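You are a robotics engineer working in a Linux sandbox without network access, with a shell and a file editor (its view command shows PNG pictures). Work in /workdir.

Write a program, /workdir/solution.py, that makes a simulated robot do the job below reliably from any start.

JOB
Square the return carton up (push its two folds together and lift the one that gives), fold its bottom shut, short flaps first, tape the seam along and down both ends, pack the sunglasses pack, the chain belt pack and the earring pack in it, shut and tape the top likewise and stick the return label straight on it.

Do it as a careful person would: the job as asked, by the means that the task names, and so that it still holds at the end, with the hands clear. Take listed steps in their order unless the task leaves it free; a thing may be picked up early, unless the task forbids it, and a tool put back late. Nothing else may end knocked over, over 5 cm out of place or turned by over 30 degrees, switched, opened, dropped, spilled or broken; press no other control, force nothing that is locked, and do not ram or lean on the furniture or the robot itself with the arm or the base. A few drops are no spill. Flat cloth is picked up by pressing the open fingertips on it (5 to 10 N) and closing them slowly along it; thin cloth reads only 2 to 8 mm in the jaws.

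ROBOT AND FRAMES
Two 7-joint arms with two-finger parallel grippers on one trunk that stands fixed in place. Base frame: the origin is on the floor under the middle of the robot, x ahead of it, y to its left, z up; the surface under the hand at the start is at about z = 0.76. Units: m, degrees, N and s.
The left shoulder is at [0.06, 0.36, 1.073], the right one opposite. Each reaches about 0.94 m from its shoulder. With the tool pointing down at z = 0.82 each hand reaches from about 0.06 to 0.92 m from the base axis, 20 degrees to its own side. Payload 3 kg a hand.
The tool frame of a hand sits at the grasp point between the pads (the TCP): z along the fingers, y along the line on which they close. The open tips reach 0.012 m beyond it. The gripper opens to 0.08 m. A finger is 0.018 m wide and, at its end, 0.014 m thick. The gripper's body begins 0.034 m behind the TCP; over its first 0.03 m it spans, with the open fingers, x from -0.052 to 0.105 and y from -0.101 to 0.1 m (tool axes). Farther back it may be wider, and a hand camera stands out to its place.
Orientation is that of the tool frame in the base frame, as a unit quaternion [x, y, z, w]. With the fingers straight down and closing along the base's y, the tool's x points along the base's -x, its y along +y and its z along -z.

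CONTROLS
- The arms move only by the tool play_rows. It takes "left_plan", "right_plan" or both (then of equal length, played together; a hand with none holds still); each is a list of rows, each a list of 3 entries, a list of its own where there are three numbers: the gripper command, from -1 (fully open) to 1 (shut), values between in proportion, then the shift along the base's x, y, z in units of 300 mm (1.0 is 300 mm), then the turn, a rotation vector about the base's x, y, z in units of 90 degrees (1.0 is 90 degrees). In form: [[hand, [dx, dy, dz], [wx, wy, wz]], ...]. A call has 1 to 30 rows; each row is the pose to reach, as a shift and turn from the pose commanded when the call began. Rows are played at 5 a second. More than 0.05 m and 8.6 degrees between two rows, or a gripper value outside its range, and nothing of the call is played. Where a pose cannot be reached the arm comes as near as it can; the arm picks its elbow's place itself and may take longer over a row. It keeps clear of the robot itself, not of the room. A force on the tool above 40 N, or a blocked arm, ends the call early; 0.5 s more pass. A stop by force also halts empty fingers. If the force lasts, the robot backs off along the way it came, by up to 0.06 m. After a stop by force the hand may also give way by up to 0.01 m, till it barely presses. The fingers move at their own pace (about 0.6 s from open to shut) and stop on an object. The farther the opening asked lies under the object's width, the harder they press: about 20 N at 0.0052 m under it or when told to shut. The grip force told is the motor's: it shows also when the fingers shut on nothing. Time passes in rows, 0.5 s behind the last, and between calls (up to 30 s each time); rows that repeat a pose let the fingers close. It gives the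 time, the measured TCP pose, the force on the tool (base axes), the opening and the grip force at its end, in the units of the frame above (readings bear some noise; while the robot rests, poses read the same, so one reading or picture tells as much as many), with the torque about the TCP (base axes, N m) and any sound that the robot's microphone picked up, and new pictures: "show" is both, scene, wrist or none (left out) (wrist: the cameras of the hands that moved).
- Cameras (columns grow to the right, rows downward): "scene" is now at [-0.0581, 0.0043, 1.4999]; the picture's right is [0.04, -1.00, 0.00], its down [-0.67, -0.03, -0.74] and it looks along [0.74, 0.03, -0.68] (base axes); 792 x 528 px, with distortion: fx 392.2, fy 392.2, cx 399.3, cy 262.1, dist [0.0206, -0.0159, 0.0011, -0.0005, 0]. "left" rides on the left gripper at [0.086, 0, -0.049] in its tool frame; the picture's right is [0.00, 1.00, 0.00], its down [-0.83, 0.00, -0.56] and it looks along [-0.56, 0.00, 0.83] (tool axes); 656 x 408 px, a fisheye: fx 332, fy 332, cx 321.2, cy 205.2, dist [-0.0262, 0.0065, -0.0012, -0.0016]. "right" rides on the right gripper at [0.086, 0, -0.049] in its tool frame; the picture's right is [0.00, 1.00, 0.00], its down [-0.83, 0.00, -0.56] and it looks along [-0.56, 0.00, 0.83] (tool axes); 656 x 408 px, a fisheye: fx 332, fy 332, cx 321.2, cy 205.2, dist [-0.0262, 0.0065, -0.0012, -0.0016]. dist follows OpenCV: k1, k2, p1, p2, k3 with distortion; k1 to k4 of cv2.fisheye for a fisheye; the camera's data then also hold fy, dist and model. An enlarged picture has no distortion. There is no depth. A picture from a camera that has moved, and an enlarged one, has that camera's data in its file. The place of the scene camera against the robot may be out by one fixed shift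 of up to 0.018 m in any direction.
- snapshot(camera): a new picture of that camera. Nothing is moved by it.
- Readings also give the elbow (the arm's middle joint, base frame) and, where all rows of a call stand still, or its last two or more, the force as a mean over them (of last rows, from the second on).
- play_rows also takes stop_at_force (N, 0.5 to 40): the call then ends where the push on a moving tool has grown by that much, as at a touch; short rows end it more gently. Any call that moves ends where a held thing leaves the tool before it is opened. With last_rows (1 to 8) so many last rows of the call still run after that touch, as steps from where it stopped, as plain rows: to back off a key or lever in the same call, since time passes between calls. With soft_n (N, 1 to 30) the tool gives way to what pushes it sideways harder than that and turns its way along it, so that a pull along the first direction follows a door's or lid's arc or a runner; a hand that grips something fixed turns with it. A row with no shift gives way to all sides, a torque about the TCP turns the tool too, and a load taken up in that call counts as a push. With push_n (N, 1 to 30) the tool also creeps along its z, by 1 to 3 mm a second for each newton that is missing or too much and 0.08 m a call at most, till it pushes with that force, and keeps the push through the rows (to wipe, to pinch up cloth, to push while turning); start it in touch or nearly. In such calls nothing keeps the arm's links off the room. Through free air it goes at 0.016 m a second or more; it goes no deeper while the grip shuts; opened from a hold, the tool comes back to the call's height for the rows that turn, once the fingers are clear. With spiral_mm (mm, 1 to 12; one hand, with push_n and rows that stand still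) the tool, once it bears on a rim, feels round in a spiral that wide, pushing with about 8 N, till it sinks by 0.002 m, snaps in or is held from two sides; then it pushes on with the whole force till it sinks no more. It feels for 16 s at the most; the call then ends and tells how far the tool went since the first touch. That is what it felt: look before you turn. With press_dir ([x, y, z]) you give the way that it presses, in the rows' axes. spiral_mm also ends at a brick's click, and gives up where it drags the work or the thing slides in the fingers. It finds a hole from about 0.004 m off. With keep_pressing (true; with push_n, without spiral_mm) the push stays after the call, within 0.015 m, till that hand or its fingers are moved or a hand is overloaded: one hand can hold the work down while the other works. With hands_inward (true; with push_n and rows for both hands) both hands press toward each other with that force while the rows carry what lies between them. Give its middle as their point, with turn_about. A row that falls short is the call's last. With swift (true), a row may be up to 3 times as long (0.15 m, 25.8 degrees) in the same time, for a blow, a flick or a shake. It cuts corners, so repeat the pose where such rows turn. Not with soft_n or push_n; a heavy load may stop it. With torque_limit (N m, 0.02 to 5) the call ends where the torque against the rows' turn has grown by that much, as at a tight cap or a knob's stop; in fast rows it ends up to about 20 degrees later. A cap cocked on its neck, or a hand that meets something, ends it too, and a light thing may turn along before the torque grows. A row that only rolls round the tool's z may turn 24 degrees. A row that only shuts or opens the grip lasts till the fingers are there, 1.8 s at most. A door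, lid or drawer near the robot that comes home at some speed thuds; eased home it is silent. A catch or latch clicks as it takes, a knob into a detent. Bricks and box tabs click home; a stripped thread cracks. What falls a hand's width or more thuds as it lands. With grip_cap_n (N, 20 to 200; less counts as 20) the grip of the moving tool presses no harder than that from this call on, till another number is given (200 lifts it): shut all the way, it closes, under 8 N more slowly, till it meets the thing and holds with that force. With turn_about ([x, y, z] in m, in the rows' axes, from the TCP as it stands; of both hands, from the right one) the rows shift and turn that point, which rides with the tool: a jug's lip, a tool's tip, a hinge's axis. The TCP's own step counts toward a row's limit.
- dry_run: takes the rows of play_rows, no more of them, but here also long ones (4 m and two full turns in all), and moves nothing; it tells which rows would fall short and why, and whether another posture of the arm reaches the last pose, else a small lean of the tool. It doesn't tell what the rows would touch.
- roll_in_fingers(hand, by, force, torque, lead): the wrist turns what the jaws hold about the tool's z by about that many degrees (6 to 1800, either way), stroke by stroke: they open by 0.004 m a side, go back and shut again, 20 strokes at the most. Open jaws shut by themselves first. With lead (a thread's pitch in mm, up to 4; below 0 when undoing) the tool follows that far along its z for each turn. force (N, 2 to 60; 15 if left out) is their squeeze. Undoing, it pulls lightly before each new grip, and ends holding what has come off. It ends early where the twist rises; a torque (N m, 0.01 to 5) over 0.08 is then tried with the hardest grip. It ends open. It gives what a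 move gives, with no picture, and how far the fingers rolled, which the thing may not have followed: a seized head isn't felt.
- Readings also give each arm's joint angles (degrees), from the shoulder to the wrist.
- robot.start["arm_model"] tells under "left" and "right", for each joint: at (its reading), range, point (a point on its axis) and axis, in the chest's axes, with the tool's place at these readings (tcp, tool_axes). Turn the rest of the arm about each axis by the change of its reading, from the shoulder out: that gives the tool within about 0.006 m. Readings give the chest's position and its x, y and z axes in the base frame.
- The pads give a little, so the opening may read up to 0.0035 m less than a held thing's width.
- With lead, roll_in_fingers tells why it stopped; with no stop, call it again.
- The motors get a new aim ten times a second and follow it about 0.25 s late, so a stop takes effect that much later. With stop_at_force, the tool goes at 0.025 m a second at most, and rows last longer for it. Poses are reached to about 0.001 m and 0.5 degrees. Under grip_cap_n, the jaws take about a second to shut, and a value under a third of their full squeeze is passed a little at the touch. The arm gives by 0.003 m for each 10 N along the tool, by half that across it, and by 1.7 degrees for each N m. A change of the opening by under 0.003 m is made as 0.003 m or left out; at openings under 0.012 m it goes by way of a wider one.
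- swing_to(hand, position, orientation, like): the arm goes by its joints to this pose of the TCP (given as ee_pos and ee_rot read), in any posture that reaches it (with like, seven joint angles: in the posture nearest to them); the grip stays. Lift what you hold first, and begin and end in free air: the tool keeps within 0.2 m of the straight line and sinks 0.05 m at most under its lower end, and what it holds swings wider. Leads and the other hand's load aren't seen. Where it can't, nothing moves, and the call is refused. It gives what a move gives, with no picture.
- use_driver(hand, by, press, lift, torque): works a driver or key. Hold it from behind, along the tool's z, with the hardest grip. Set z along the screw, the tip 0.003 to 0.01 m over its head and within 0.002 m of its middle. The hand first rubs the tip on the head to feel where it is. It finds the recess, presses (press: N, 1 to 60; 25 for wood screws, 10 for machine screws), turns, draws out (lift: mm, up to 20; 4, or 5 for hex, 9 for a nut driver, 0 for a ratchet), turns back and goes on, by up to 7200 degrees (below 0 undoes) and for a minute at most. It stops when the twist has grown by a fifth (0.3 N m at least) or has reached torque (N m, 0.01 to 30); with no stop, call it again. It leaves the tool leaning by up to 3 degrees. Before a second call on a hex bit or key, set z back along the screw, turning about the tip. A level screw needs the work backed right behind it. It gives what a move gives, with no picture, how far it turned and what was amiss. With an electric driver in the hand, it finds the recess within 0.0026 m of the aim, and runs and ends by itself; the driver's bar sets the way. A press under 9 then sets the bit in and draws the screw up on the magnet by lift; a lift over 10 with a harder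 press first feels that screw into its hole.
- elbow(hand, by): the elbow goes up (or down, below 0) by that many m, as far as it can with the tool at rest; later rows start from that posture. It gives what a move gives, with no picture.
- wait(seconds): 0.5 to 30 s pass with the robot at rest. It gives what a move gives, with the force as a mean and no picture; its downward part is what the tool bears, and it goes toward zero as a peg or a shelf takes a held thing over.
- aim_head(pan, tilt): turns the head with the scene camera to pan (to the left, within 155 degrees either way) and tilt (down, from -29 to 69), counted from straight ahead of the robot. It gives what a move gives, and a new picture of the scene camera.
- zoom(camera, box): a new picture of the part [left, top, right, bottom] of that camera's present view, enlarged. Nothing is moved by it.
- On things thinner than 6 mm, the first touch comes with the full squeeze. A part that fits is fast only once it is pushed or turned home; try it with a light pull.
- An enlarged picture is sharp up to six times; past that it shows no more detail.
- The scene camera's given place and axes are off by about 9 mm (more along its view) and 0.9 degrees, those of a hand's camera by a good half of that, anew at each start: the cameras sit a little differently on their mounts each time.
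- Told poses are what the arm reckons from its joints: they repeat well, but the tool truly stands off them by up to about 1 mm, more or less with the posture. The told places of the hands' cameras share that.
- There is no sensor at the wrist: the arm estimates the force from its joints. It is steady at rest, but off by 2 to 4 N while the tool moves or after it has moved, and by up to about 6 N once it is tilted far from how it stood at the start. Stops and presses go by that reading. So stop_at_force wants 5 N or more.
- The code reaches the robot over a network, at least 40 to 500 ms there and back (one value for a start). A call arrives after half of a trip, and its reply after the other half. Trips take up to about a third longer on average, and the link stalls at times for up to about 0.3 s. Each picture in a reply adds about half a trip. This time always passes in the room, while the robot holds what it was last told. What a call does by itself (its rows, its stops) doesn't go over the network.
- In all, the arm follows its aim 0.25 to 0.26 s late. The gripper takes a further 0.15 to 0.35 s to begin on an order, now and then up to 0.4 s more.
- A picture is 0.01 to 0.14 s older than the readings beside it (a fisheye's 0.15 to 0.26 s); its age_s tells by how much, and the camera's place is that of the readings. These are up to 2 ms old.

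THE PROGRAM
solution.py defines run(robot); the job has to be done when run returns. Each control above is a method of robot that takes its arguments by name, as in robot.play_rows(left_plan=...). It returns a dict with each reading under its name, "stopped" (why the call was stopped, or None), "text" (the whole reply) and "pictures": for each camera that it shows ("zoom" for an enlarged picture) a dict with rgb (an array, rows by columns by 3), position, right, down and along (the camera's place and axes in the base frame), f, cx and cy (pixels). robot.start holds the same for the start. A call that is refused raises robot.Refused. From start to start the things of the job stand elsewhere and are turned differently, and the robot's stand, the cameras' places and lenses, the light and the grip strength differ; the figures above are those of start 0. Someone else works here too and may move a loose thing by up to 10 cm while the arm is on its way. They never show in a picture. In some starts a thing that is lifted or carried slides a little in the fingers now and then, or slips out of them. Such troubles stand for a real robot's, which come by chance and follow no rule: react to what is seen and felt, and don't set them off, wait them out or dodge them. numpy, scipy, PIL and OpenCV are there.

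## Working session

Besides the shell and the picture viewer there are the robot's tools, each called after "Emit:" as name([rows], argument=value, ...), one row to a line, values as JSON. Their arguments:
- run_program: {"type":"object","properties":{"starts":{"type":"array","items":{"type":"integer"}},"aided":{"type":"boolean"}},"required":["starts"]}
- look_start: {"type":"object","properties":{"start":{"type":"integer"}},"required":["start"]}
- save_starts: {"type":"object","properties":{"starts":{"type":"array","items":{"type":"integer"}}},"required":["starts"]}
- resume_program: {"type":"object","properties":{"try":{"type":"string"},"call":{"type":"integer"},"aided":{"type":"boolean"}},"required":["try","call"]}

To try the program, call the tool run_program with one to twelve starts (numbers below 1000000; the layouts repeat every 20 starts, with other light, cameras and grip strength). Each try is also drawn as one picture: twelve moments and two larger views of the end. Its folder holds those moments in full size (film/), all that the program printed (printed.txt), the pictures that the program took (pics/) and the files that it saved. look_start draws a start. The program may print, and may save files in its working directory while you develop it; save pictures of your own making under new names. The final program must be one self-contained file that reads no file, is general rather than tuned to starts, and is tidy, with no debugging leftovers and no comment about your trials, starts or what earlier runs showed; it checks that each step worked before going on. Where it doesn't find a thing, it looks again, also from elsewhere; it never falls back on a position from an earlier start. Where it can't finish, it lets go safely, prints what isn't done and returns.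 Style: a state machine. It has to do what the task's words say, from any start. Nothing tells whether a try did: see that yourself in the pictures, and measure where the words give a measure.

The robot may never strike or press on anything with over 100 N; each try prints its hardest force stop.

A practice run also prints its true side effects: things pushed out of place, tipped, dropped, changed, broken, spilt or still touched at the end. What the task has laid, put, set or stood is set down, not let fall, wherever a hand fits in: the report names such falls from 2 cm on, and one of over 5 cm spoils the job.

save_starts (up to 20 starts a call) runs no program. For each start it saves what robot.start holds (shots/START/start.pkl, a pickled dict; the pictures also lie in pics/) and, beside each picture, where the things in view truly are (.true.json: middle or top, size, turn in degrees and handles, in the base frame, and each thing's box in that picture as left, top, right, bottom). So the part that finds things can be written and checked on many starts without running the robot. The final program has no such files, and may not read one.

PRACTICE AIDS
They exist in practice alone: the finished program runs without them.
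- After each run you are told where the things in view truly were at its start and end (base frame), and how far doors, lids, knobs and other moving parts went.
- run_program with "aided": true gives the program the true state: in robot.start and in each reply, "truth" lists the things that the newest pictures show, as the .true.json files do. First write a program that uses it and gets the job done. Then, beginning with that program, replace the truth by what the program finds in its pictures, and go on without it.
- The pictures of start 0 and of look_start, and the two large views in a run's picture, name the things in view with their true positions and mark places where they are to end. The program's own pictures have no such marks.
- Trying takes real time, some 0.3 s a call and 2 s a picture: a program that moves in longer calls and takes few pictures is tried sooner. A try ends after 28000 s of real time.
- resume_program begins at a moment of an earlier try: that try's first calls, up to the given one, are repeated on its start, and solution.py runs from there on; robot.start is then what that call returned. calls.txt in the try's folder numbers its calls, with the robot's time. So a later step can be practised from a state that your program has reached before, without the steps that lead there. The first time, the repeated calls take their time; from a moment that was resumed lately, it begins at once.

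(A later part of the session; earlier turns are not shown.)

```bash
cd /workdir; cat src/e_view.py src/f_shapes.py src/g_eyes.py
```

```text
class View:
    """One picture, its camera, and the parts of the robot that stand in its way."""

    TONES = np.array([[0.33, 2, 1], [0.33, -2, 1], [0.33, 0, -2]], "f4")

    def __init__(self, picture, camera, arms, error):
        self.camera, self.picture, self.error, self.table = camera, picture, error, None
        self.mount = np.eye(3) if camera == "scene" else arms.pose(camera).R
        self.tones = np.log(cv2.GaussianBlur(picture["rgb"].astype("f4"), (0, 0), 0.7) + 15) @ self.TONES
        self.ridges, self.blocks, self.balls = {}, [], []
        for h in SIDES:
            hand, half, chain = arms.pose(h), arms.opening(h) / 2, arms.chains[h]
            self.blocks += [block([-0.024, -0.106, -0.12], [0.024, 0.106, -0.031], hand),
                            *(block([-0.013, s * (half - 0.002), -0.04], [0.013, s * (half + 0.03), 0.014], hand) for s in (1, -1))]
            links = np.c_[chain.balls(arms.joints(h)[None])[0], chain.RADII + 0.006][1:11]
            self.balls += [*links, *(links[1:] + links[:-1]) / 2]
            if h != camera:
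                self.blocks.append(block([-0.056, -0.022, -0.092], [0.117, 0.022, -0.046], hand))

    @property
    def eye(self):
        return self.picture["position"] + self.mount @ self.error[:3]

    def project(self, points, change=0.0):
        """The pixels of points; with a change, as if the camera's error were so much larger."""
        picture, error = self.picture, self.error + change
        sides = np.array([picture["right"], picture["down"], picture["along"]]).T
        c = (points - (picture["position"] + self.mount @ error[:3])) @ (Rot.from_rotvec(self.mount @ error[3:]).as_matrix() @ sides)
        if self.camera == "scene":
            scale = 1 / np.maximum(c[..., 2], 0.01)
        else:
            radius = np.hypot(c[..., 0], c[..., 1]) + 1e-9
            angle = np.minimum(np.arctan2(radius, c[..., 2]), 1.5)
            scale = angle * np.polyval([*picture["dist"][::-1], 1], angle * angle) / radius
        return picture["f"] * c[..., :2] * scale[..., None] + [picture["cx"], picture["cy"]]

    def scale(self, points):
        """Pixels to the metre at these points."""
        return self.picture["f"] / np.linalg.norm(points - self.eye, axis=-1)

    def across(self, points, tangents):
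        along = self.project(points + 0.001 * tangents) - self.project(points)
        return along[:, ::-1] * [1, -1] / (np.linalg.norm(along, axis=1, keepdims=True) + 1e-9)

    def shows(self, points, blocks):
        """Which points lie in the picture, hidden neither by the robot nor by one of the blocks."""
        pixels, size, eye = self.project(points), np.array(self.tones.shape[1::-1]), self.eye
        good = ((pixels > 4) & (pixels < size - 5)).all(1)
        if self.camera != "scene":
            good &= np.linalg.norm(pixels - size / 2, axis=1) < 0.97 * self.picture["f"]
        rays, balls = points[good] - eye, np.array(self.balls) - [*eye, 0]
        share = np.clip(rays @ balls[:, :3].T / (rays * rays).sum(1, keepdims=True), 0, 1)
        hidden = (np.linalg.norm(share[..., None] * rays[:, None] - balls[:, :3], axis=2) < balls[:, 3]).any(1)
        inverse = np.linalg.inv([*self.blocks, *blocks])
        start, steps = (inverse @ [*eye, 1])[:, None, :3], rays @ inverse[:, :3, :3].transpose(0, 2, 1) + 1e-9
        half = np.maximum(1 - 0.0004 * np.linalg.norm(inverse[:, None, :3, :3], axis=3), 0.1) / np.abs(steps)
        enter, leave = (-start / steps - half).max(2), (-start / steps + half).min(2)
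        good[good] = ~hidden & ~((enter < leave) & (enter < 0.999) & (enter > 0)).any(0)
        return good

    def read(self, pixels):
        return cv2.remap(self.tones, pixels.astype("f4").reshape(len(pixels), -1, 2), None, cv2.INTER_LINEAR,
                         borderMode=cv2.BORDER_REPLICATE).reshape(*pixels.shape[:-1], 3)

    def seek(self, pixels, normals, slack):
        """How far across each edge point the likeliest edge of the picture lies, and how sure that is (0 to 1)."""
        reach = min(40, math.ceil(2.5 * slack.max()) + 2)
        offsets = np.arange(-reach, reach + 1.0)
        lines = pixels[:, None] + offsets[:, None] * normals[:, None]
        profile = np.mean([self.read(lines + k * normals[:, None, ::-1] * [1, -1]) for k in (-3, -1.5, 0, 1.5, 3)], 0)
        slope = np.linalg.norm(profile[:, 2:] - profile[:, :-2], axis=2)
        before, here, after = slope[:, :-2], slope[:, 1:-1], slope[:, 2:]
        places = offsets[2:-2] + np.clip(0.5 * (before - after) / np.minimum(before - 2 * here + after, -1e-6), -0.5, 0.5)
        worth = (here >= np.maximum(before, after)) * here ** 2 / (here ** 2 + 0.13 ** 2) * np.exp(-0.5 * (places / slack[:, None]) ** 2)
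        best = np.arange(len(pixels)), worth.argmax(1)
        return places[best], worth[best]

    def ridge(self, slack):
        """For each of eight directions, a map of how strong the edges across it are within so many pixels."""
        size = 2 * round(slack) + 1
        if not self.ridges:
            smooth = cv2.GaussianBlur(self.tones, (0, 0), 1.0)
            gx, gy = (cv2.Sobel(smooth, -1, *d) / 4 for d in ((1, 0), (0, 1)))
            xx, xy, yy = (cv2.blur((a * b).sum(2), (3, 3)) for a, b in ((gx, gx), (gx, gy), (gy, gy)))
            power = np.maximum([(xx - yy) * cos(a) + 2 * xy * sin(a) - 0.4 * (xx + yy) for a in range(0, 360, 45)], 0)
            self.ridges[1] = (255 * power / (power + 0.006)).astype("u1")
        if size not in self.ridges:
            self.ridges[size] = np.array([cv2.blur(cv2.dilate(r, np.ones((size, size))), (size, size)) for r in self.ridges[1]])
        return self.ridges[size]

    def edginess(self, points, tangents, pixels, slack):
        """How much the picture shows edges that run like these, at the given pixels."""
        ridges, normals = self.ridge(slack * np.median(self.scale(points))), self.across(points, tangents)
        u, v = np.moveaxis(np.clip(pixels + 0.5, 0, np.array(ridges.shape[:0:-1]) - 1).astype(int), -1, 0)
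        return ridges[np.round(np.arctan2(normals[:, 1], normals[:, 0]) * 8 / math.pi).astype(int) % 8, v, u] / 255

    def likeness(self, pixels, paints):
        """How well the pixels fit paints."""
        tones, spreads = np.array([PAINTS[paint] for paint in paints]).transpose(1, 0, 2)
        return np.exp(-(((self.read(pixels) - self.table - tones) / spreads) ** 2).sum(-1) ** 1.5 / 8)


class Shape:
    """A thing made of blocks and discs. Its values are x, y and yaw in its base, and then those that its parts depend on."""

    def __init__(self, parts, values, spreads, base, attitude=Pose(0 * Z)):
        self.parts, self.base, self.attitude = parts, base, attitude
        self.values, self.spreads = np.array(values, float), np.array(spreads, float)
        self.guess = self.values.copy()
        edges, spots = [], []
        for k, (frame, paint, disc) in enumerate(parts(*self.values[3:])):
            half = np.linalg.norm(frame[:3, :3], axis=0)
            if disc:
                edges += [(k, *heading(a) + Z, *heading(a + 90)) for a in np.linspace(0, 360, round(half[0] * 700) + 1)[1:]]
                spots += [(k, paint, *way) for a in range(0, 360, 30) for way in (0.85 * heading(a) + Z, heading(a)) if paint]
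                continue
            for axis, a, b in itertools.product(range(3), (-1, 1), (-1, 1)):
                count = round(2.2 * math.sqrt(half[axis] / 0.005)) * (half[axis] > 0.004)
                edges += [(k, *np.roll([s, a, b], axis), *np.roll(X, axis)) for s in np.linspace(-1, 1, count + 2)[1:-1]]
                if paint and np.delete(half, axis).min() > 0.004:
                    spots += [(k, paint, *np.roll([a, 0.7 * b, s], axis)) for s in (-0.7, 0, 0.7)]
        self.edges, self.paints = np.array(edges), np.array([s[1] for s in spots])
        self.spots = np.array([[s[0], *s[2:]] for s in spots]).reshape(-1, 4)

    @property
    def pose(self):
        return self.base * placed(*self.values[:3], 0) * self.attitude

    def frames(self, change=0.0):
        values = self.values + change
        return matrix(self.base * placed(*values[:3], 0) * self.attitude) @ [part[0] for part in self.parts(*values[3:])]

    def blocks(self):
        discs = [part[2] for part in self.parts(*self.values[3:])]
        return [frame * ([0.75, 0.75, 1, 1] if disc else 1) for frame, disc in zip(self.frames(), discs)]

    def points(self, marks, change=0.0):
        frames = self.frames(change)[marks[:, 0].astype(int)]
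        return (frames[:, :3, :3] @ marks[:, 1:4, None])[..., 0] + frames[:, :3, 3]

    def outline(self):
        """Points on the edges, and the directions of the edges there."""
        points = self.points(self.edges)
        along = self.points(np.c_[self.edges[:, 0], self.edges[:, 1:4] + self.edges[:, 4:]]) - points
        return points, along / np.linalg.norm(along, axis=1, keepdims=True)

    def moved(self, values):
        other = copy.copy(self)
        other.values, other.guess = (np.r_[values, self.values[len(values):]] for _ in range(2))
        return other

    def worth(self, views, blocks, slack, shifts=np.zeros((1, 2))):
        """How well edges and paints fit (each 0 to 1) when the shape is moved by each of the shifts."""
        total, count = np.zeros((2, len(shifts))), np.full((2, 1), 20.0)
        (points, tangents), spots, solid = self.outline(), self.points(self.spots), [*blocks, *self.blocks()]
        shifts = (shifts @ self.base.R.T[:2])[:, None]
        for view in views:
            for kind, marks in enumerate((points, spots)):
                seen = np.flatnonzero(view.shows(marks, solid))
                seen = seen[::1 + len(seen) * len(shifts) // 60000]
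                if len(seen):
                    pixels = view.project(marks[seen] + shifts)
                    found = view.likeness(pixels, self.paints[seen]) if kind else view.edginess(points[seen], tangents[seen], pixels, slack)
                    total[kind] += found.sum(1)
                    count[kind] += len(seen)
        return total / count

    def sought(self, views, blocks, middles, turns, step):
        """The shape at its few likeliest places in the squares round the middles, turned by one of the turns."""
        shifts = np.array(list(itertools.product(np.arange(-TILE / 2, TILE / 2, step), repeat=2)))
        trials = [self.moved([*middle, self.values[2] + a]) for middle in middles for a in turns]
        places = np.concatenate([trial.values[:3] + shifts @ np.eye(2, 3) for trial in trials])
        worth = np.concatenate([trial.worth(views, blocks, 0.7 * step, shifts).prod(0) for trial in trials])
        best = []
        for _ in range(3 + len(middles) // 3):
            best.append(self.moved(places[worth.argmax()]))
            worth[(np.abs(places - best[-1].values[:3]) < (0.012, 0.012, 14)).all(1)] = -1
        return best


def fit(shapes, views, blocks, slacks, calibrate=False):
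    """Moves shapes, and with calibrate the cameras too, till their edges lie on those in the pictures.
    Gives how sure the edges are on the whole."""
    cameras = {view.camera: view.error for view in views if calibrate}
    unknowns = [*((s.values, s.guess, s.spreads) for s in shapes), *((e, 0 * e, MOUNTS[c]) for c, e in cameras.items())]
    ends = np.cumsum([0] + [len(u[0]) for u in unknowns])
    spreads = np.concatenate([u[2] for u in unknowns])
    for slack in slacks:
        normal, pull = np.eye(ends[-1]), np.concatenate([(guess - values) / spread for values, guess, spread in unknowns])
        solid, sureness = [*blocks, *(b for shape in shapes for b in shape.blocks())], []
        for k, shape in enumerate(shapes):
            points, tangents = shape.outline()
            nudged = np.array([shape.points(shape.edges, 0.01 * change) for change in np.diag(shape.spreads)])
            for view in views:
                good = view.shows(points, solid)
                if good.sum() < 4:
                    continue
                pixels, normals, scale = view.project(points[good]), view.across(points[good], tangents[good]), view.scale(points[good])
                offsets, worth = view.seek(pixels, normals, np.hypot(0.7, slack * scale))
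                J = np.zeros((ends[-1], good.sum()))
                J[ends[k]:ends[k + 1]] = 100 * ((view.project(nudged[:, good]) - pixels) * normals).sum(2)
                if calibrate:
                    first = ends[len(shapes) + list(cameras).index(view.camera)]
                    J[first:first + 6] = [100 * ((view.project(points[good], 0.01 * change) - pixels) * normals).sum(1)
                                          for change in np.diag(MOUNTS[view.camera])]
                weights = worth / (1 + (0.0015 * scale) ** 2 + (0.5 * slack * scale) ** 2)
                normal += (J * weights) @ J.T
                pull += J @ (weights * offsets)
                sureness += list(worth)
        step = spreads * np.linalg.solve(normal, pull)
        for (values, _, _), first, last in zip(unknowns, ends, ends[1:]):
            values += step[first:last]
    return sum(sureness) / (len(sureness) + 20)


def best(candidates, views, blocks):
    """Fits each candidate; gives how well the best one fits by its edges and paints (0 to 1), and that one."""
    def fitted(shape, slacks):
        shape = shape.moved(shape.values)
        edges = fit([shape], views, blocks, slacks)
        return math.sqrt(edges * shape.worth(views, blocks, 0.001)[1, 0]), shape

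    found = max((fitted(shape, (0.006, 0.004, 0.002, 0.001)) for shape in candidates), key=lambda f: f[0])
    return max(found, fitted(found[1], (0.004, 0.003, 0.002, 0.0015, 0.001)), key=lambda f: f[0])


# Paints: brightness, redness and yellowness against the table's, and how widely each varies.
PAINTS = {"card": ((-0.15, 0.16, 0.37), (0.7, 0.1, 0.18)), "paper": ((0.3, -0.25, -0.4), (0.35, 0.13, 0.25)),
          "feeder": ((-0.7, -0.2, -0.45), (0.5, 0.13, 0.2)), "handle": ((-0.5, -0.58, -1.0), (0.5, 0.3, 0.45)),
          "tape": ((0.05, 0.33, 0.9), (0.4, 0.18, 0.4)), "sunglasses": ((-1.0, -0.08, -0.2), (0.5, 0.11, 0.18)),
          "chain belt": ((-0.45, 0.95, 0.95), (0.5, 0.28, 0.4)), "earring": ((-0.1, 0.32, -0.14), (0.45, 0.15, 0.16))}
# How well a shape has to fit: where it was expected, elsewhere, and so that no further search is made.
FAIR, SURE, PLAIN = 0.32, 0.41, 0.48
TILE = 0.23
MOUNTS = {"scene": np.array([0.015] * 3 + [0.016] * 3), **dict.fromkeys(SIDES, np.array([0.005] * 3 + [0.009] * 3))}


def flat_parts():
    parts = []
    for start, end, low, high, short in ((-0.19, -0.03, 0.0052, 0.0108, 1), (-0.03, 0.19, 0.011, 0.011, 0),
                                         (-0.19, 0.03, 0.00175, 0.00175, 0), (0.03, 0.19, 0.0022, 0.0078, 1)):
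        sheet = Pose([(start + end) / 2, 0, (low + high) / 2], turn(Y, -math.degrees((high - low) / (end - start))))
        half, crease = (end - start) / 2, WALL / 2 - CARD * short
        parts.append((block([-half, -crease, -CARD / 2], [half, crease, CARD / 2], sheet), "card", False))
        parts += [(block([SLOT - half, s * crease, -CARD / 2], [half - SLOT, s * (crease + FLAP), CARD / 2], sheet), "card", False)
                  for s in (1, -1)]
    return parts


def carton_parts(rim, skew, *angles):
    """Walls and upper flaps; skew shifts the long walls against each other, and the angles go by the order of OUTS."""
    parts, shear = [], matrix(Pose(0 * Z, np.eye(3) + np.outer(X, Y) * sin(skew)))
    for out, angle in zip(OUTS, angles):
        flap = Flap(out, rim)
        half, wall = flap.span / 2, Pose(flap.hinge, axes(Z, out))
        parts += [block([-CARD / 2, -half - CARD / 2, -rim + CARD * 2 * (not flap.long)], [CARD / 2, half + CARD / 2, 0], wall),
                  flap.leaf(angle)]
    return [(shear @ part, "card", False) for part in parts]


def pack_parts(name, size):
    return [(block(np.multiply(size, [-0.5, -0.5, 0]), np.multiply(size, [0.5, 0.5, 1])), name, False)]


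def paper_parts():
    return [(block([-LABEL[0] / 2, -LABEL[1] / 2, -0.0002], [LABEL[0] / 2, LABEL[1] / 2, 0]), "paper", False)]


def label_parts():
    return [*paper_parts(), (block([-0.024, -0.0587, -FEEDER], [0.082, 0.0587, -0.0008]), "feeder", False)]


def gun_parts():
    def disc(middle, radius, top):
        return block(middle - [radius, radius, 0.024], middle + [radius, radius, top])

    return [(block([-0.152, -0.0275, -0.012], [-0.024, -0.007, 0.0147]), "handle", False),
            (disc(ROLL, 0.0542, 0.0252), "tape", True), (disc(ROLL, 0.0364, 0.0256), None, True),
            (disc(ROLLER, 0.0114, 0.0273), None, True)]


class Eyes:
    """Finds the things by fitting their shapes into the pictures of all three cameras."""

    TABLETOP = np.array(list(itertools.product(np.linspace(0.45, 0.8, 20), np.linspace(-0.65, 0.4, 55), [TABLE])))
    TILES = np.array(list(itertools.product(0.42 + TILE * np.arange(3), -0.68 + TILE * np.arange(6))))

    def __init__(self, arms):
        self.arms, self.scene = arms, arms.robot.start["pictures"]["scene"]
        self.errors, self.tables = {camera: np.zeros(6) for camera in MOUNTS}, {}
        self.at, self.sizes = {}, dict(PACKS)
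        self.rim, self.skew, self.angles = RIM["bottom"], 0.0, np.zeros(4)

    def take(self, middle, half, cameras=tuple(MOUNTS)):
        """New pictures; that of the scene camera is enlarged to so far round the middle."""
        scene, views = self.scene, []
        *sideways, depth = np.array([scene["right"], scene["down"], scene["along"]]) @ (middle - scene["position"])
        corners = (sideways + np.outer([-half, half], [1, 0.75])) * scene["f"] / depth + [scene["cx"], scene["cy"]]
        box = np.clip(corners, 0, scene["rgb"].shape[1::-1]).astype(int).ravel().tolist()
        for camera in cameras:
            if camera == "scene":
                picture = self.arms.call("zoom", camera=camera, box=box)["pictures"]["zoom"]
            else:
                picture = self.arms.call("snapshot", camera=camera)["pictures"][camera]
            views.append(self.view(picture, camera))
        return views

    def view(self, picture, camera):
        view = View(picture, camera, self.arms, self.errors[camera])
        bare = self.TABLETOP[view.shows(self.TABLETOP, self.blocks())]
        if len(bare) > 120 or camera not in self.tables:
            self.tables[camera] = np.median(view.read(view.project(bare)), 0)
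        view.table = self.tables[camera]
        return view

    def shape(self, name, pose=None):
        """The shape of a thing as it was last known, or at a pose."""
        pose = pose or self.at[name]
        values, spreads = [*pose.p[:2], pose.yaw], [0.01, 0.01, 6]
        if name == "carton":
            parts, closing = functools.partial(carton_parts, self.rim), self.angles[2:].min()
            values += [self.skew, *self.angles]
            spreads += [2, *(0.01 if closing > fixed else 5 for fixed in (20, 20, 80, 80))]
        elif name in PACKS:
            parts = functools.partial(pack_parts, name, self.sizes[name])
        else:
            parts = {"flat carton": flat_parts, "gun": gun_parts, "label": label_parts}[name]
        return Shape(parts, values, spreads, Pose(Z * pose.p[2]), Pose(0 * Z, turn(Z, -pose.yaw) @ pose.R))

    def blocks(self, *but):
        return [part for name in self.at if name not in but for part in self.shape(name).blocks()]

    def accept(self, name, shape):
        self.at[name] = shape.pose
        if name == "carton":
            self.skew, self.angles = shape.values[3], shape.values[4:]

    def nearby(self, name, views):
        """How well a thing fits at the best place near its last one, and its shape there."""
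        shape, blocks = self.shape(name), self.blocks(name)
        turns = np.linspace(-13.5, 13.5, 7) if "carton" in name else range(-48, 49, 8)
        return best([shape, *shape.sought(views, blocks, [shape.values[:2]], turns, 0.005)], views, blocks)

    def locate(self, name, views, flaps=()):
        """Finds a thing near its last place, and these flaps of the carton at any angle. Gives how well it fits, or 0."""
        merit, shape = self.nearby(name, views)
        if flaps:
            was = self.angles
            self.angles = np.array([self.flap(k, shape, views) if k in flaps else was[k] for k in range(4)], float)
            if self.angles[2:].min() > 20:
                self.angles[:2] = 88
            merit, shape = self.nearby(name, views)
        if merit < (FAIR if shape.pose.near(self.at[name], 0.02, 8) else SURE):
            return 0
        self.accept(name, shape)
        return merit

    def look(self, name, flaps=()):
        middle = self.at[name].p + Z * self.rim * 0.7 * (name == "carton")
        return self.locate(name, self.take(middle, 0.26 if "carton" in name else 0.21), flaps)

    def flap(self, k, carton, views):
        """The angle at which a flap fits best."""
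        blocks = [*self.blocks("carton"), *carton.blocks()[::2], *(carton.blocks()[1::2][j] for j in range(4) if j // 2 != k // 2)]
        leaf = Shape(lambda angle: [(Flap(OUTS[k], self.rim).leaf(angle), "card", False)], [0] * 4, [1] * 4, carton.pose)
        return max(range(-75, 91, 3), key=lambda angle: leaf.moved([0, 0, 0, angle]).worth(views, blocks, 0.002)[0, 0]
                   + 0.06 * (abs(angle - self.angles[k]) < 12))

    def anywhere(self, name, views, rest, turns):
        """How well a thing fits at the best place on the whole table, lying like rest but for one of the turns, and its shape there."""
        blocks = self.blocks(name)
        return best(self.shape(name, rest.shifted(Z * TABLE)).sought(views, blocks, self.TILES, turns, 0.008), views, blocks)

    def recover(self, name, views):
        """Searches the whole table for a thing that may have fallen on any of its sides. True if it is found."""
        found = []
        for size in itertools.permutations(PACKS[name]) if name in PACKS else [None]:
            if size and size[0] < size[1]:
                continue
            self.sizes[name] = size
            for rest in GUN_RESTS if name == "gun" else [Pose(self.at[name].p * Z - Z * TABLE)]:
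                found.append((*self.anywhere(name, views, rest, range(0, 180 if size or name == "carton" else 360, 10)), size))
        merit, shape, self.sizes[name] = max(found, key=lambda f: f[0])
        if merit > SURE:
            self.accept(name, shape)
        return merit > SURE

    def calibrate(self, views):
        """Fits the errors of the cameras' mounts together with the places of all things known."""
        shapes = {name: self.shape(name) for name in self.at}
        things = list(shapes.values())
        fit(things, [view for view in views if view.camera != "scene"], [], (0.008, 0.006, 0.004, 0.003, 0.002, 0.002), True)
        points, tangents = map(np.concatenate, zip(*(thing.outline() for thing in things)))
        for scene in (view for view in views if view.camera == "scene"):
            seen = scene.shows(points, self.blocks())
            changes = [np.r_[a * np.array(self.scene["right"]) + b * np.array(self.scene["down"]), 0, 0, 0]
                       for a, b in itertools.product(np.arange(-0.072, 0.073, 0.004), repeat=2)]
            pixels = np.array([scene.project(points[seen], change) for change in changes])
            scene.error += changes[scene.edginess(points[seen], tangents[seen], pixels, 0.003).sum(1).argmax()]
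            fit(things, views, [], (0.006, 0.004, 0.003, 0.002, 0.0015, 0.001, 0.001, 0.001), True)
        self.at.update({name: shape.pose for name, shape in shapes.items()})

    def in_hand(self):
        """Whether the tape gun lies in the right hand as it was gripped."""
        jaws = Pose(0 * Z, axes(Y, X))
        gun = Shape(gun_parts, [0, 0, 0], [0.006, 0.006, 4], self.arms.pose("right") * jaws, jaws.inv() * GUN_GRIP.inv())
        merit, gun = best([gun], self.take(gun.pose * (ROLLER / 2), 0.16, ("scene", "right")), self.blocks("gun"))
        return merit > 0.25 and np.linalg.norm(gun.values[:2]) < 0.011 and abs(gun.values[2]) < 7

    def taped(self, spots, views):
        """For each spot of the carton's seam, whether its colour differs from that of the card beside it."""
        points = self.at["carton"] * (np.array(spots)[:, None, None] + np.multiply.outer([[0.014, 0.034], [-0.014, -0.034]], Y))
        contrasts = []
        for view in views:
            seen = view.shows(points.reshape(-1, 3), self.blocks()).reshape(-1, 2, 2).all(2)
            change = np.diff(view.read(view.project(points))[..., 1:], axis=2)[:, :, 0]
            contrasts.append(np.linalg.norm(change, axis=2) * seen)
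        return np.max(contrasts, 0).min(1) > 0.14

    def inside(self, name, views):
        """At which end of the carton a pack's paint shows (1 left, 0 middle, -1 right); None if too little of it does."""
        grid = np.array(list(itertools.product(np.arange(-0.1, 0.101, 0.004), np.arange(-0.072, 0.073, 0.004), [0.035])))
        points = self.at["carton"] * grid
        painted = max((view.shows(points, self.shape("carton").blocks()) & (view.likeness(view.project(points)[:, None], [name])[:, 0] > 0.4)
                       for view in views), key=np.sum)
        if painted.sum() * 0.004 ** 2 > 0.25 * PACKS[name][0] * PACKS[name][1]:
            return int(np.clip(round(np.median(grid[painted, 0]) / 0.07), -1, 1))

    def paper(self, place, views):
        """The label's x, y and yaw in the frame of the place where it is expected; None if it doesn't lie flat near there."""
        shape, blocks = Shape(paper_parts, [0, 0, 0], [0.01, 0.01, 6], place), self.blocks("label")
        merit, shape = best([shape, *shape.sought(views, blocks, [(0, 0)], (-16, -8, 0, 8, 16), 0.005)], views, blocks)
        return shape.values if merit > SURE else None
```

```bash
cd /workdir; cat src/h_job.py
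```

```text
class Job:
    """The states of the job. Each does its step, checks it, and names the state that follows."""

    def __init__(self, robot):
        self.arms = Arms(robot)
        self.eyes = Eyes(self.arms)
        self.at = self.eyes.at
        self.end = "bottom"
        self.strips = 0
        self.slots = {}
        self.place = self.gun_home = None
        self.angles = {}

    @property
    def box(self):
        return self.at["carton"]

    @property
    def rim(self):
        return RIM[self.end]

    @property
    def top(self):
        return self.rim + CARD / 2

    def within(self, way):
        return [self.box * pose for pose in way]

    def note_carton(self, box, height, spread=0.0):
        self.at["carton"] = placed(*box.p[:2], wrap(box.yaw - 90, 180) + 90)
        self.arms.blocks["carton"] = (self.box, (LENGTH / 2 + spread, WIDTH / 2 + spread, height))

    def see(self, name):
        """Where the thing is now."""
        if not self.eyes.look(name):
            raise Trouble(f"the {name} is not seen")
        if name == "carton":
            self.arms.blocks["carton"] = (self.box, self.arms.blocks["carton"][1])
        return self.at[name]

    def approach(self, name, ways):
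        """Brings the hands to a thing and looks again; gives their ways, fitted to where the thing then is."""
        for _ in range(4):
            was = self.at[name]
            chosen = self.arms.bring(**ways())
            now = self.see(name)
            if np.all(np.array(was.gap(now)) < (0.015, 6)):
                return {h: [now * was.inv() * pose for pose in way] for h, way in chosen.items()}
            print("   MOVED", name, was.gap(now))
        raise Trouble(f"the {name} does not stay in its place")

    def around(self, but=None):
        """Blocks for the things on the table."""
        gun = self.at["gun"].shifted(-Z * GUN_HEIGHT)
        blocks = [(self.at[n], np.array(size) * [0.5, 0.5, 1]) for n, size in PACKS.items() if n != but and n not in self.slots]
        blocks += [(gun * placed(*middle, 0, 0), size) for middle, size in GUN_BLOCKS]
        blocks += [(self.at["label"] * placed(0.0145, 0, 0, -FEEDER), (0.0715, 0.06, FEEDER + 0.001))]
        if self.end == "top":
            blocks += [(self.box, (0.174, 0.084, 0.16)), (self.box, (0.112, 0.134, 0.172))]
        return blocks

    def survey(self):
        self.arms.blocks["table"] = (placed(0.9, 0, 0), (0.6, 1.2, FEEDER))
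        self.arms.park(*SIDES)
        for name in ("flat carton", "gun", "label", *PACKS):
            self.see(name)
        flat = self.at["flat carton"]
        self.arms.blocks["behind"] = (placed(flat.p[0] + 0.6, -0.3, 0), (0.4, 0.6, 0.28))
        self.brink = flat.p[0] - 0.13
        self.place = flat.p[0] - np.interp(flat.p[0], (0.5, 0.66), (-0.02, 0.045)), flat.p[1] + 0.05
        return "make_room"

    def room_at_folds(self, flat):
        hands = [squaring_way(h, Pose(0 * Z), Pose(0 * Z))[2] * HAND_HULL for h in SIDES]
        return distance(flat * np.concatenate([*hands, FLAT_HULL]), self.around()).min()

    def make_room(self):
        """Slides the flat carton to where the hands can come down beside its folds."""
        arms, flat = self.arms, self.at["flat carton"]
        if self.room_at_folds(flat) > 0.012:
            return "square"
        hull = np.concatenate([*(squaring_way(h, Pose(0 * Z), Pose(0 * Z))[2] * HAND_HULL for h in SIDES), FLAT_HULL])
        farthest = max((flat * FLAT_HULL)[:, 0].max(), flat.p[0] + 0.16) + 0.001
        places = [placed(*(flat.p[:2] + [x, y]), yaw) for x in np.linspace(-0.04, 0.03, 8)
                  for y in np.linspace(-0.06, 0.06, 13) for yaw in range(-110, -67, 3)]
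        places = [p for p in places if (p * FLAT_HULL)[:, 0].max() < farthest]
        room = distance(np.array([p * hull for p in places]), self.around()).min(1)
        goal = places[np.argmax(np.minimum(room, 0.022) - [np.dot(flat.gap(p), (0.05, 0.0001)) for p in places])]

        def ways():
            stages = (*((self.at["flat carton"], z) for z in (0.15, 0.025, 0.008)), (goal, 0.008), (goal, 0.1))
            hands = {"left": touch(-0.135 * X, Z, leaning(heading(220), 15), heading(220), 0), "right": tip(0.135 * X, -Z, -Y, 0)}
            return {h: [[(frame * hands[h]).shifted(Z * height) for frame, height in stages]] for h in SIDES}

        way = self.approach("flat carton", ways)
        arms.move(**{h: way[h][1] for h in SIDES}, step=0.03)
        arms.move(**{h: way[h][2] for h in SIDES}, step=0.004, hold=1); DBG("drag")
        arms.move(**{h: way[h][3] for h in SIDES}, step=0.008, spin=3, hold=1); DBG("dragged")
        arms.move(**{h: way[h][4] for h in SIDES}, step=0.03)
        self.at["flat carton"] = goal
        self.see("flat carton"); print("   room", self.room_at_folds(self.at["flat carton"]))
        return "square"

    def square(self):
        arms = self.arms
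        stand, goal = placed(*self.place, -95), placed(*self.place, -68)

        def ways():
            choices = [{h: [squaring_way(h, self.at["flat carton"], stand, pitch * (h == "left"))
                            + [standing_fold(h, stand, 130, 0.135), standing_fold(h, goal, 90, 0.13)]] for h in SIDES}
                       for pitch in (0, -12, 12)]
            return max(choices, key=lambda w: min(20, arms.plan(**w)[0]))

        way = self.approach("flat carton", ways)
        for part, step in ((slice(1, 2), 0.025), (slice(2, 3), 0.005), (slice(3, 5), 0.005), (slice(5, -2), 0.014)):
            arms.move(**{h: way[h][part] for h in SIDES}, step=step, spin=5); DBG("sq")
        stages = [(stand, a, 0.14) for a in (75, 90, 105, 120, 131, 131, 131, 120, 105, 90)]
        stages += [(stand.toward(goal, s), 90, 0.14) for s in (0.25, 0.5, 0.75, 1)] + [(goal, 90, 0.131)]
        arms.move(**{h: [standing_fold(h, *s) for s in stages] for h in SIDES}, step=0.014, hold=1); DBG("stood")
        arms.move(**{h: [arms.aim[h].back(0.04), arms.aim[h].back(0.06).shifted(Z * 0.1)] for h in SIDES}, step=0.025)
        self.note_carton(goal * placed(0, 0, 142, 0), self.rim + FLAP)
        self.see("carton")
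        return "fold_short"

    def carry(self, ways, goal):
        """Both hands close in on the carton, move it and leave it. A way has three poses before the hold and two after."""
        arms, size = self.arms, self.arms.blocks["carton"][1]
        way = self.approach("carton", ways)
        arms.move(**{h: way[h][1:3] for h in SIDES}, step=0.025)
        arms.move(**{h: way[h][3] for h in SIDES}, step=0.004, hold=1); DBG("clamp")
        arms.move(**{h: way[h][4:-3] for h in SIDES}, step=0.02, spin=6); DBG("carried")
        arms.move(**{h: way[h][-3] for h in SIDES}, step=0.006, hold=1)
        arms.move(**{h: way[h][-2:] for h in SIDES}, step=0.025)
        self.note_carton(goal, size[2], size[0] - LENGTH / 2)

    def end_way(self, out, jaws, goal, stages):
        """A hand on an end wall; each stage tells the share of the way to the goal, and roll, pitch and height."""
        def at(stage, gap):
            return self.box.toward(goal, stage[0]) * end_grip(out, *stage[1:], gap, jaws)

        return [at(stages[0], 0.04).shifted(Z * 0.08), at(stages[0], 0.025), at(stages[0], 0.006),
                *(at(s, -0.0035) for s in stages), at(stages[-1], 0.015), at(stages[-1], 0.03).shifted(Z * 0.12)]

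    def align(self, yaw):
        """Slides the open carton to the work place, turned to this heading."""
        goal = placed(*self.place, yaw)
        stages = [(s, 180, -15, self.rim - 0.023) for s in (0, 0.2, 0.4, 0.6, 0.8, 0.95, 1)]
        self.carry(lambda: {h: [self.end_way(out, 0.07, goal, stages)] for h, out in zip(SIDES, (X, -X))}, goal)
        self.see("carton")

    def slew(self, yaw):
        """Turns the shut carton to this heading, with a fingertip pressed on each of two opposite corners of its top."""
        goal = placed(*self.place, yaw)
        corners = [np.array([x, y, 0]) for x in (-0.095, 0.095) for y in (-0.066, 0.066)]
        corner = max(corners, key=lambda c: self.box.toward(goal, 0.5).R @ c @ heading(100))

        def way(sign):
            def on(share, lift):
                frame = self.box.toward(goal, share)
                out = sign * heading(90 + 0.5 * wrap(azimuth(frame.R @ corner) - 90))
                return touch(frame * (sign * corner + Z * (self.top + lift)), Z, leaning(out, 15), out, 0)

            return [on(0, 0.08), on(0, 0.03), on(0, 0.008), *(on(s, -0.0035) for s in np.linspace(0, 1, 17)), on(1, 0.02), on(1, 0.08)]

        self.carry(lambda: {h: [way(sign)] for h, sign in zip(SIDES, (1, -1))}, goal)
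        self.see("carton")

    def fold_short(self):
        arms = self.arms
        flaps = dict(zip(SIDES, (Flap(X, self.rim), Flap(-X, self.rim))))

        def ways():
            return max(({h: [self.within(prefold_way(flaps[h], self.angles.get(h, 0), camera))] for h in SIDES}
                        for camera in (Y, -Y)), key=lambda w: arms.plan(**w)[0])

        way = self.approach("carton", ways)
        arms.move(**{h: way[h][1] for h in SIDES}, step=0.03)
        arms.move(**{h: way[h][2:-1] for h in SIDES}, step=0.012)
        arms.move(**{h: way[h][-1] for h in SIDES})
        self.note_carton(self.see("carton"), self.rim + FLAP)
        return "fold_long"

    def fold_long(self):
        arms, ends = self.arms, {"left": X, "right": -X}

        def rolled(h, side, angles, jaws=0.0, inset=0.018, over=0.0):
            flap = Flap(side, self.rim)
            return self.within([pinch(flap, ends[h], a, jaws, inset).shifted(over * flap.normal(a)) for a in angles])

        def rest(side):
            return self.angles.get("near" if side[1] > 0 else "far", 0)

        def pinch_ways(h, side):
            return both_rolls(rolled(h, side, [rest(side)], 0.045, -0.06) + rolled(h, side, [rest(side)], 0.045)
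                              + rolled(h, side, np.linspace(rest(side), 60, 11))
                              + rolled(h, side, (66, 72, 76, 76, 76, 60, 48, 35))
                              + rolled(h, side, [35], 0.03) + rolled(h, side, [35], 0.03, -0.035)
                              + rolled(h, side, [30], 0, -0.035, 0.03) + rolled(h, side, [30], 0, 0.006, 0.03)
                              + rolled(h, side, (35, 45, 55, 65, 75, 82, 86, 86, 86, 70, 50, 35), 0, 0.006, PAD + 0.002)
                              + rolled(h, side, [35], 0, -0.07, 0.03))

        def holding(side):
            return [self.within([holder(self.rim, -side, 60, 0.1), holder(self.rim, -side, 60, 0.02)]
                                + [holder(self.rim, -side, a) for a in (*range(60, 93, 4), 92)])]

        side = max((Y, -Y), key=lambda s: min(arms.plan(left=pinch_ways("left", s), right=holding(s))[0],
                                              arms.postures("right", pinch_ways("right", -s))[0][1]))
        way = self.approach("carton", lambda: {"left": pinch_ways("left", side), "right": holding(side)})
        left = way["left"]
        arms.move(left[1], way["right"][1], step=0.025)
        arms.grip(left=0, hold=2)
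        arms.move(right=way["right"][2:], step=0.012); DBG("held")
        arms.move(left=left[3:13], step=0.014, spin=6.5, hold=1); DBG("first")
        arms.move(right=way["right"][0].shifted(Z * 0.01), step=0.03)
        right = arms.bring(right=pinch_ways("right", -side))["right"]
        arms.move(right=right[1], step=0.025)
        arms.grip(right=0, hold=2)
        arms.move(right=right[3:13], step=0.014, spin=6.5); DBG("second")
        arms.move(left[13:21], right[13:21], step=0.014, spin=6.5); DBG("both")
        arms.move(left[21], right[21], hold=3)
        arms.move(left[22:25], right[22:25], step=0.02, hold=1)
        arms.move(left[25:32], right[25:32], step=0.014, spin=6.5, hold=1); DBG("creased")
        arms.move(left[34:], right[34:], step=0.025)
        self.note_carton(self.see("carton"), self.rim + FLAP)
        self.align(112)
        self.strips = 0
        return "tape"

    def tape(self):
        arms, rim, top = self.arms, self.rim, self.top
        angles = [88] if self.strips else np.linspace(33, 88, 13)
        way = ([straddle(rim, angles[0], 0.06), straddle(rim, angles[0], 0.015)] + [straddle(rim, a) for a in angles]
               + [straddle(rim, 90, 0.0015, 35), straddle(rim, 90, -0.0045, 35)])
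        way = self.approach("carton", lambda: {"left": both_rolls(self.within(way))})["left"]
        arms.move(left=way[1], step=0.025)
        arms.move(left=way[2:], step=0.008, hold=2); DBG("straddle")
        self.note_carton(self.box, top)
        self.run_gun()
        arms.move(left=arms.aim["left"].shifted(Z * 0.07), step=0.02); DBG("taped")
        self.strips += 1
        if self.strips == 1:
            self.slew(200)
            self.slew(112)
            return "tape"
        return "flip" if self.end == "bottom" else "label"

    def gun_way(self, gun):
        """From above the lying gun down to it, up and over to the carton, and along the tape's path."""
        edge, r = -LENGTH / 2 - CARD, ROLLER_RADIUS
        stations = [(edge - 0.07, 0.01, -55), (edge - 0.025, -0.057, -55), (edge - r + 0.007, -0.057, -55),
                    (edge - r + 0.007, -0.005, -55), (edge - r + 0.005, 0.006, -50), (edge - 0.003, r + 0.0005, -35),
                    (edge + 0.006, r - 0.0005, -25), (edge + 0.012, r - 0.004, -20), (0.015, r - 0.004, -20),
                    (0.012, 0.03, -35), (-0.04, 0.13, -45)]
        grip = gun * GUN_GRIP
        path = self.within([taping(self.top, *s) * GUN_GRIP for s in stations])
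        lifted = grip.shifted(Z * 0.12)
        return [lifted.opened(0.05), grip, lifted, lifted.toward(path[0], 0.5).shifted(Z * 0.04), *path]

    def run_gun(self):
        arms = self.arms
        grip = self.approach("gun", lambda: {"right": [self.gun_way(self.at["gun"])]})["right"][1]
        self.gun_home = self.gun_home or self.at["gun"]
        arms.move(right=[grip.shifted(Z * 0.03)], step=0.03)
        arms.move(right=grip, step=0.012, hold=1)
        arms.grip(right=0, hold=3); DBG("gun")
        arms.move(right=self.gun_way(self.at["gun"])[2:5], step=0.02, spin=5)
        self.see("carton"); DBG("brought")
        way = self.gun_way(self.gun_home)
        arms.move(right=way[5], step=0.025)
        arms.move(right=way[6], step=0.005, hold=2); DBG("wall")
        arms.move(right=way[7], step=0.005); DBG("leg")
        arms.move(right=way[8:12], step=0.008, spin=4); DBG("corner")
        arms.move(right=way[12], step=0.006, hold=1); DBG("top")
        arms.move(right=way[13:], step=0.015, spin=4); DBG("cut")
        arms.move(right=[way[4].shifted(Z * 0.05), way[3], way[2], way[1].shifted(Z * 0.025)], step=0.02, spin=5)
        arms.move(right=way[1].shifted(Z * 0.002), step=0.006, hold=1); DBG("laid")
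        arms.grip(right=0.05, hold=3)
        arms.move(right=way[0], step=0.03)
        self.at["gun"] = self.gun_home

    def flip(self):
        axle, goal = 0.08, placed(self.place[0], self.place[1] - 0.03, 72)
        stages = [(0, 0, 15, self.top - axle), (0, 0, 15, 0.17), (0.4, 45, 10, 0.19), (0.6, 90, 2, 0.19), (0.6, 90, -2, 0.19),
                  (0.8, 135, -10, 0.19), (1, 189, -15, 0.16), (1, 189, -15, axle + 0.015), (1, 187, -15, axle + 0.002)]
        self.carry(lambda: {"left": [self.end_way(X, 0, goal, [(s[0], 180, -15, s[3]) for s in stages])],
                            "right": [self.end_way(-X, 0.07, goal, [(s[0], sense * s[1], *s[2:]) for s in stages])
                                      for sense in (1, -1)]}, goal)
        self.end = "top"
        self.note_carton(goal, self.rim + FLAP)
        self.see("carton")
        return "spread"

    def spread(self):
        arms = self.arms
        for out, most, leans in ((X, 95, (22, 15)), (Y, 75, (25, 10))):
            flaps = dict(zip(SIDES, (Flap(out, self.rim), Flap(-out, self.rim))))
            way = self.approach("carton", lambda: {
                h: [self.within(spread_way(flaps[h], most, lean, camera))
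                    for camera in ((1, -1) if h == "left" and out[0] else (1,))] for h, lean in zip(SIDES, leans)})
            arms.move(**{h: way[h][1:3] for h in SIDES}, step=0.02)
            arms.move(**{h: way[h][3:10] for h in SIDES}, step=0.012); DBG("spread")
            arms.move(**{h: way[h][10:] for h in SIDES}, step=0.02)
            self.note_carton(self.see("carton"), self.rim + FLAP)
        arms.blocks["flaps"] = (self.box, (0.17, 0.13, 0.165))
        self.angles = self.eyes.flaps()
        return "pack"

    def shove(self, name):
        """Slides a pack, with the fingertips on it, to where the hand has room to grip it."""
        arms, pack, size, blocks = self.arms, self.at[name], PACKS[name], self.around(name)
        shoulder = arms.chains["left"].shoulder
        outline = np.array([[x, y, 0.02] for x in np.linspace(-0.5, 0.5, 7) * size[0] for y in (-size[1] / 2, size[1] / 2)])
        shifts = itertools.product(np.linspace(-0.09, 0.03, 9), np.linspace(-0.075, 0.075, 11), range(-45, 46, 15))
        goals = [placed(*(pack.p[:2] + [x, y]), pack.yaw + a) for x, y, a in shifts if pack.p[0] + x > self.brink + size[0] / 2 or x >= 0]

        def room(frames, points):
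            return distance(np.array([frame * points for frame in frames]), blocks).min(1)

        free = np.minimum(room(goals, outline), room([pack.toward(g, 0.5) for g in goals], outline) + 0.005)
        grips = [np.minimum(room(goals, hand * HAND_HULL), [REACH - np.linalg.norm((g * hand).back(0.21).p - shoulder) for g in goals])
                 for hand in pack_grips(size)[:2]]
        worth = np.minimum(np.minimum(free, np.max(grips, 0)), 0.016)
        goal = goals[np.argmax(worth - [np.dot(pack.gap(g), (0.04, 0.00006)) for g in goals])]
        hands = [on_pack(size, a, lean) for a in range(0, 360, 30) for lean in (0, -18, 18)]
        clear = [room([pack.toward(goal, s) for s in (0, 0.5, 1)], hand * HAND_HULL).min() for hand in hands]
        hands = [hand for hand, c in zip(hands, clear) if c >= min(0.005, max(clear))]
        hands = sorted(hands, key=lambda hand: max(REACH, np.linalg.norm((pack * hand).back(0.21).p - shoulder)) - 0.1 * hand.jaws)[:8]
        print("   shove", name, np.round(goal.p - pack.p, 3), round(goal.yaw - pack.yaw), round(min(room([goal], outline)[0], max(room([goal], hand * HAND_HULL)[0] for hand in pack_grips(size)[:2])), 3), round(max(clear), 3))

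        def ways():
            stages = (*((self.at[name], z) for z in (0.12, 0.02, 0)), (goal, 0), (goal, 0.1))
            return {"left": [[(frame * hand).shifted(Z * z) for frame, z in stages] for hand in hands]}

        way = self.approach(name, ways)["left"]
        arms.move(left=way[1], step=0.03)
        arms.move(left=way[2], step=0.004, hold=1); DBG("on pack")
        arms.move(left=way[3], step=0.01, spin=4, hold=1)
        arms.move(left=way[4], step=0.03)
        self.at[name] = goal
        self.see(name)

    def pickings(self, name):
        """The ways to grip a pack that are in reach and keep the hand clear of its neighbours; upright ones if there are any."""
        grips, shoulder = [self.at[name] * grip for grip in pack_grips(PACKS[name])], self.arms.chains["left"].shoulder
        clear = [distance(grip * HAND_HULL, self.around(name)).min() > 0.005 and np.linalg.norm(grip.back(0.21).p - shoulder) < REACH
                 for grip in grips]
        return [[grip.shifted(Z * 0.12), grip] for grip, free in zip(grips[:2] if any(clear[:2]) else grips, clear) if free]

    def pack(self):
        arms = self.arms
        name = next(n for n in PACKS if n not in self.slots)
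        size = PACKS[name]
        if not self.pickings(name):
            self.shove(name)
            return "pack"

        def layings(h, slot):
            return [self.within(laying(h, slot, camera)) for camera in (1, -1)]

        def ease(h, ways):
            return max([found[1] for found in arms.postures(h, ways)], default=-99)

        slots = [s for s in (1, -1) if s not in self.slots.values()] or [0]
        h, slot = max(itertools.product(SIDES, slots), key=lambda c: min(ease(c[0], self.pickings(name)), ease(c[0], layings(*c))))
        arms.park(SIDES[h == "left"]); print("   pack", name, h, slot, round(ease(h, self.pickings(name))), round(ease(h, layings(h, slot))))
        pick = self.approach(name, lambda: {h: self.pickings(name)})[h]
        arms.move(**{h: pick[1].shifted(Z * 0.03)}, step=0.03)
        arms.move(**{h: pick[1]}, step=0.012, hold=1)
        arms.grip(**{h: size[1] - 0.0035}, hold=4); DBG("pack")
        arms.move(**{h: arms.aim[h].shifted(Z * 0.14)}, step=0.025)
        arms.load[h] = [(pack_grips(size)[0].inv() * [s * size[0] / 3, 0, size[2] / 2], 0.04) for s in (-1, 1)]
        lay = self.approach("carton", lambda: {h: layings(h, slot)})[h]
        arms.move(**{h: lay[1].shifted(Z * 0.1)}, step=0.02)
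        arms.move(**{h: lay[1]}, step=0.008, hold=1); DBG("in")
        arms.grip(**{h: size[1] + 0.01}, hold=3); DBG("released")
        arms.load[h] = []
        arms.move(**{h: lay[0]}, step=0.02)
        self.slots[name] = slot
        self.see("carton")
        if len(self.slots) < len(PACKS):
            return "pack"
        self.angles = self.eyes.flaps()
        del arms.blocks["flaps"]
        return "fold_short"

    def label(self):
        arms = self.arms
        arms.park("right")

        def spot():
            return self.box * placed(0, 0.039, 180, self.top)

        def ways():
            return {"left": [[*(self.at["label"] * pose for pose in peeling(camera)), *(spot() * pose for pose in sticking(camera))]
                             for camera in (1, -1)]}

        way = self.approach("label", ways)["left"]
        camera = np.sign(way[0].R[:, 0] @ self.at["label"].R[:, 1])
        arms.move(left=way[1], step=0.025)
        arms.move(left=way[2:4], step=0.01, hold=1); DBG("at tab")
        arms.grip(left=0, hold=3); DBG("pinched")
        arms.move(left=way[4:7], step=0.01); DBG("peeled")
        arms.move(left=way[7], step=0.025)
        self.see("carton"); DBG("over")
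        way = [spot() * pose for pose in sticking(camera)]
        wipe = arms.bring(right=[[spot() * pose for pose in smoothing()]])["right"]
        arms.move(left=way[1], step=0.015); DBG("near")
        arms.move(left=way[2:], step=0.006); DBG("down")
        arms.move(right=wipe[1], step=0.02)
        arms.move(right=wipe[2], step=0.006, hold=1); DBG("pressed")
        arms.move(left=way[4].shifted(Z * 0.004).opened(0.014), hold=3); DBG("opened")
        arms.move(left=arms.aim["left"].shifted(spot().R @ [-0.05, 0, 0.005]), step=0.008); DBG("left")
        arms.move(left=arms.aim["left"].shifted(spot().R @ [-0.1, 0, 0.08]))
        arms.move(right=wipe[3:-1], step=0.008); DBG("wiped")
        arms.move(right=wipe[-1], step=0.02)
        arms.park(*SIDES); DBG("end")
        return None
```

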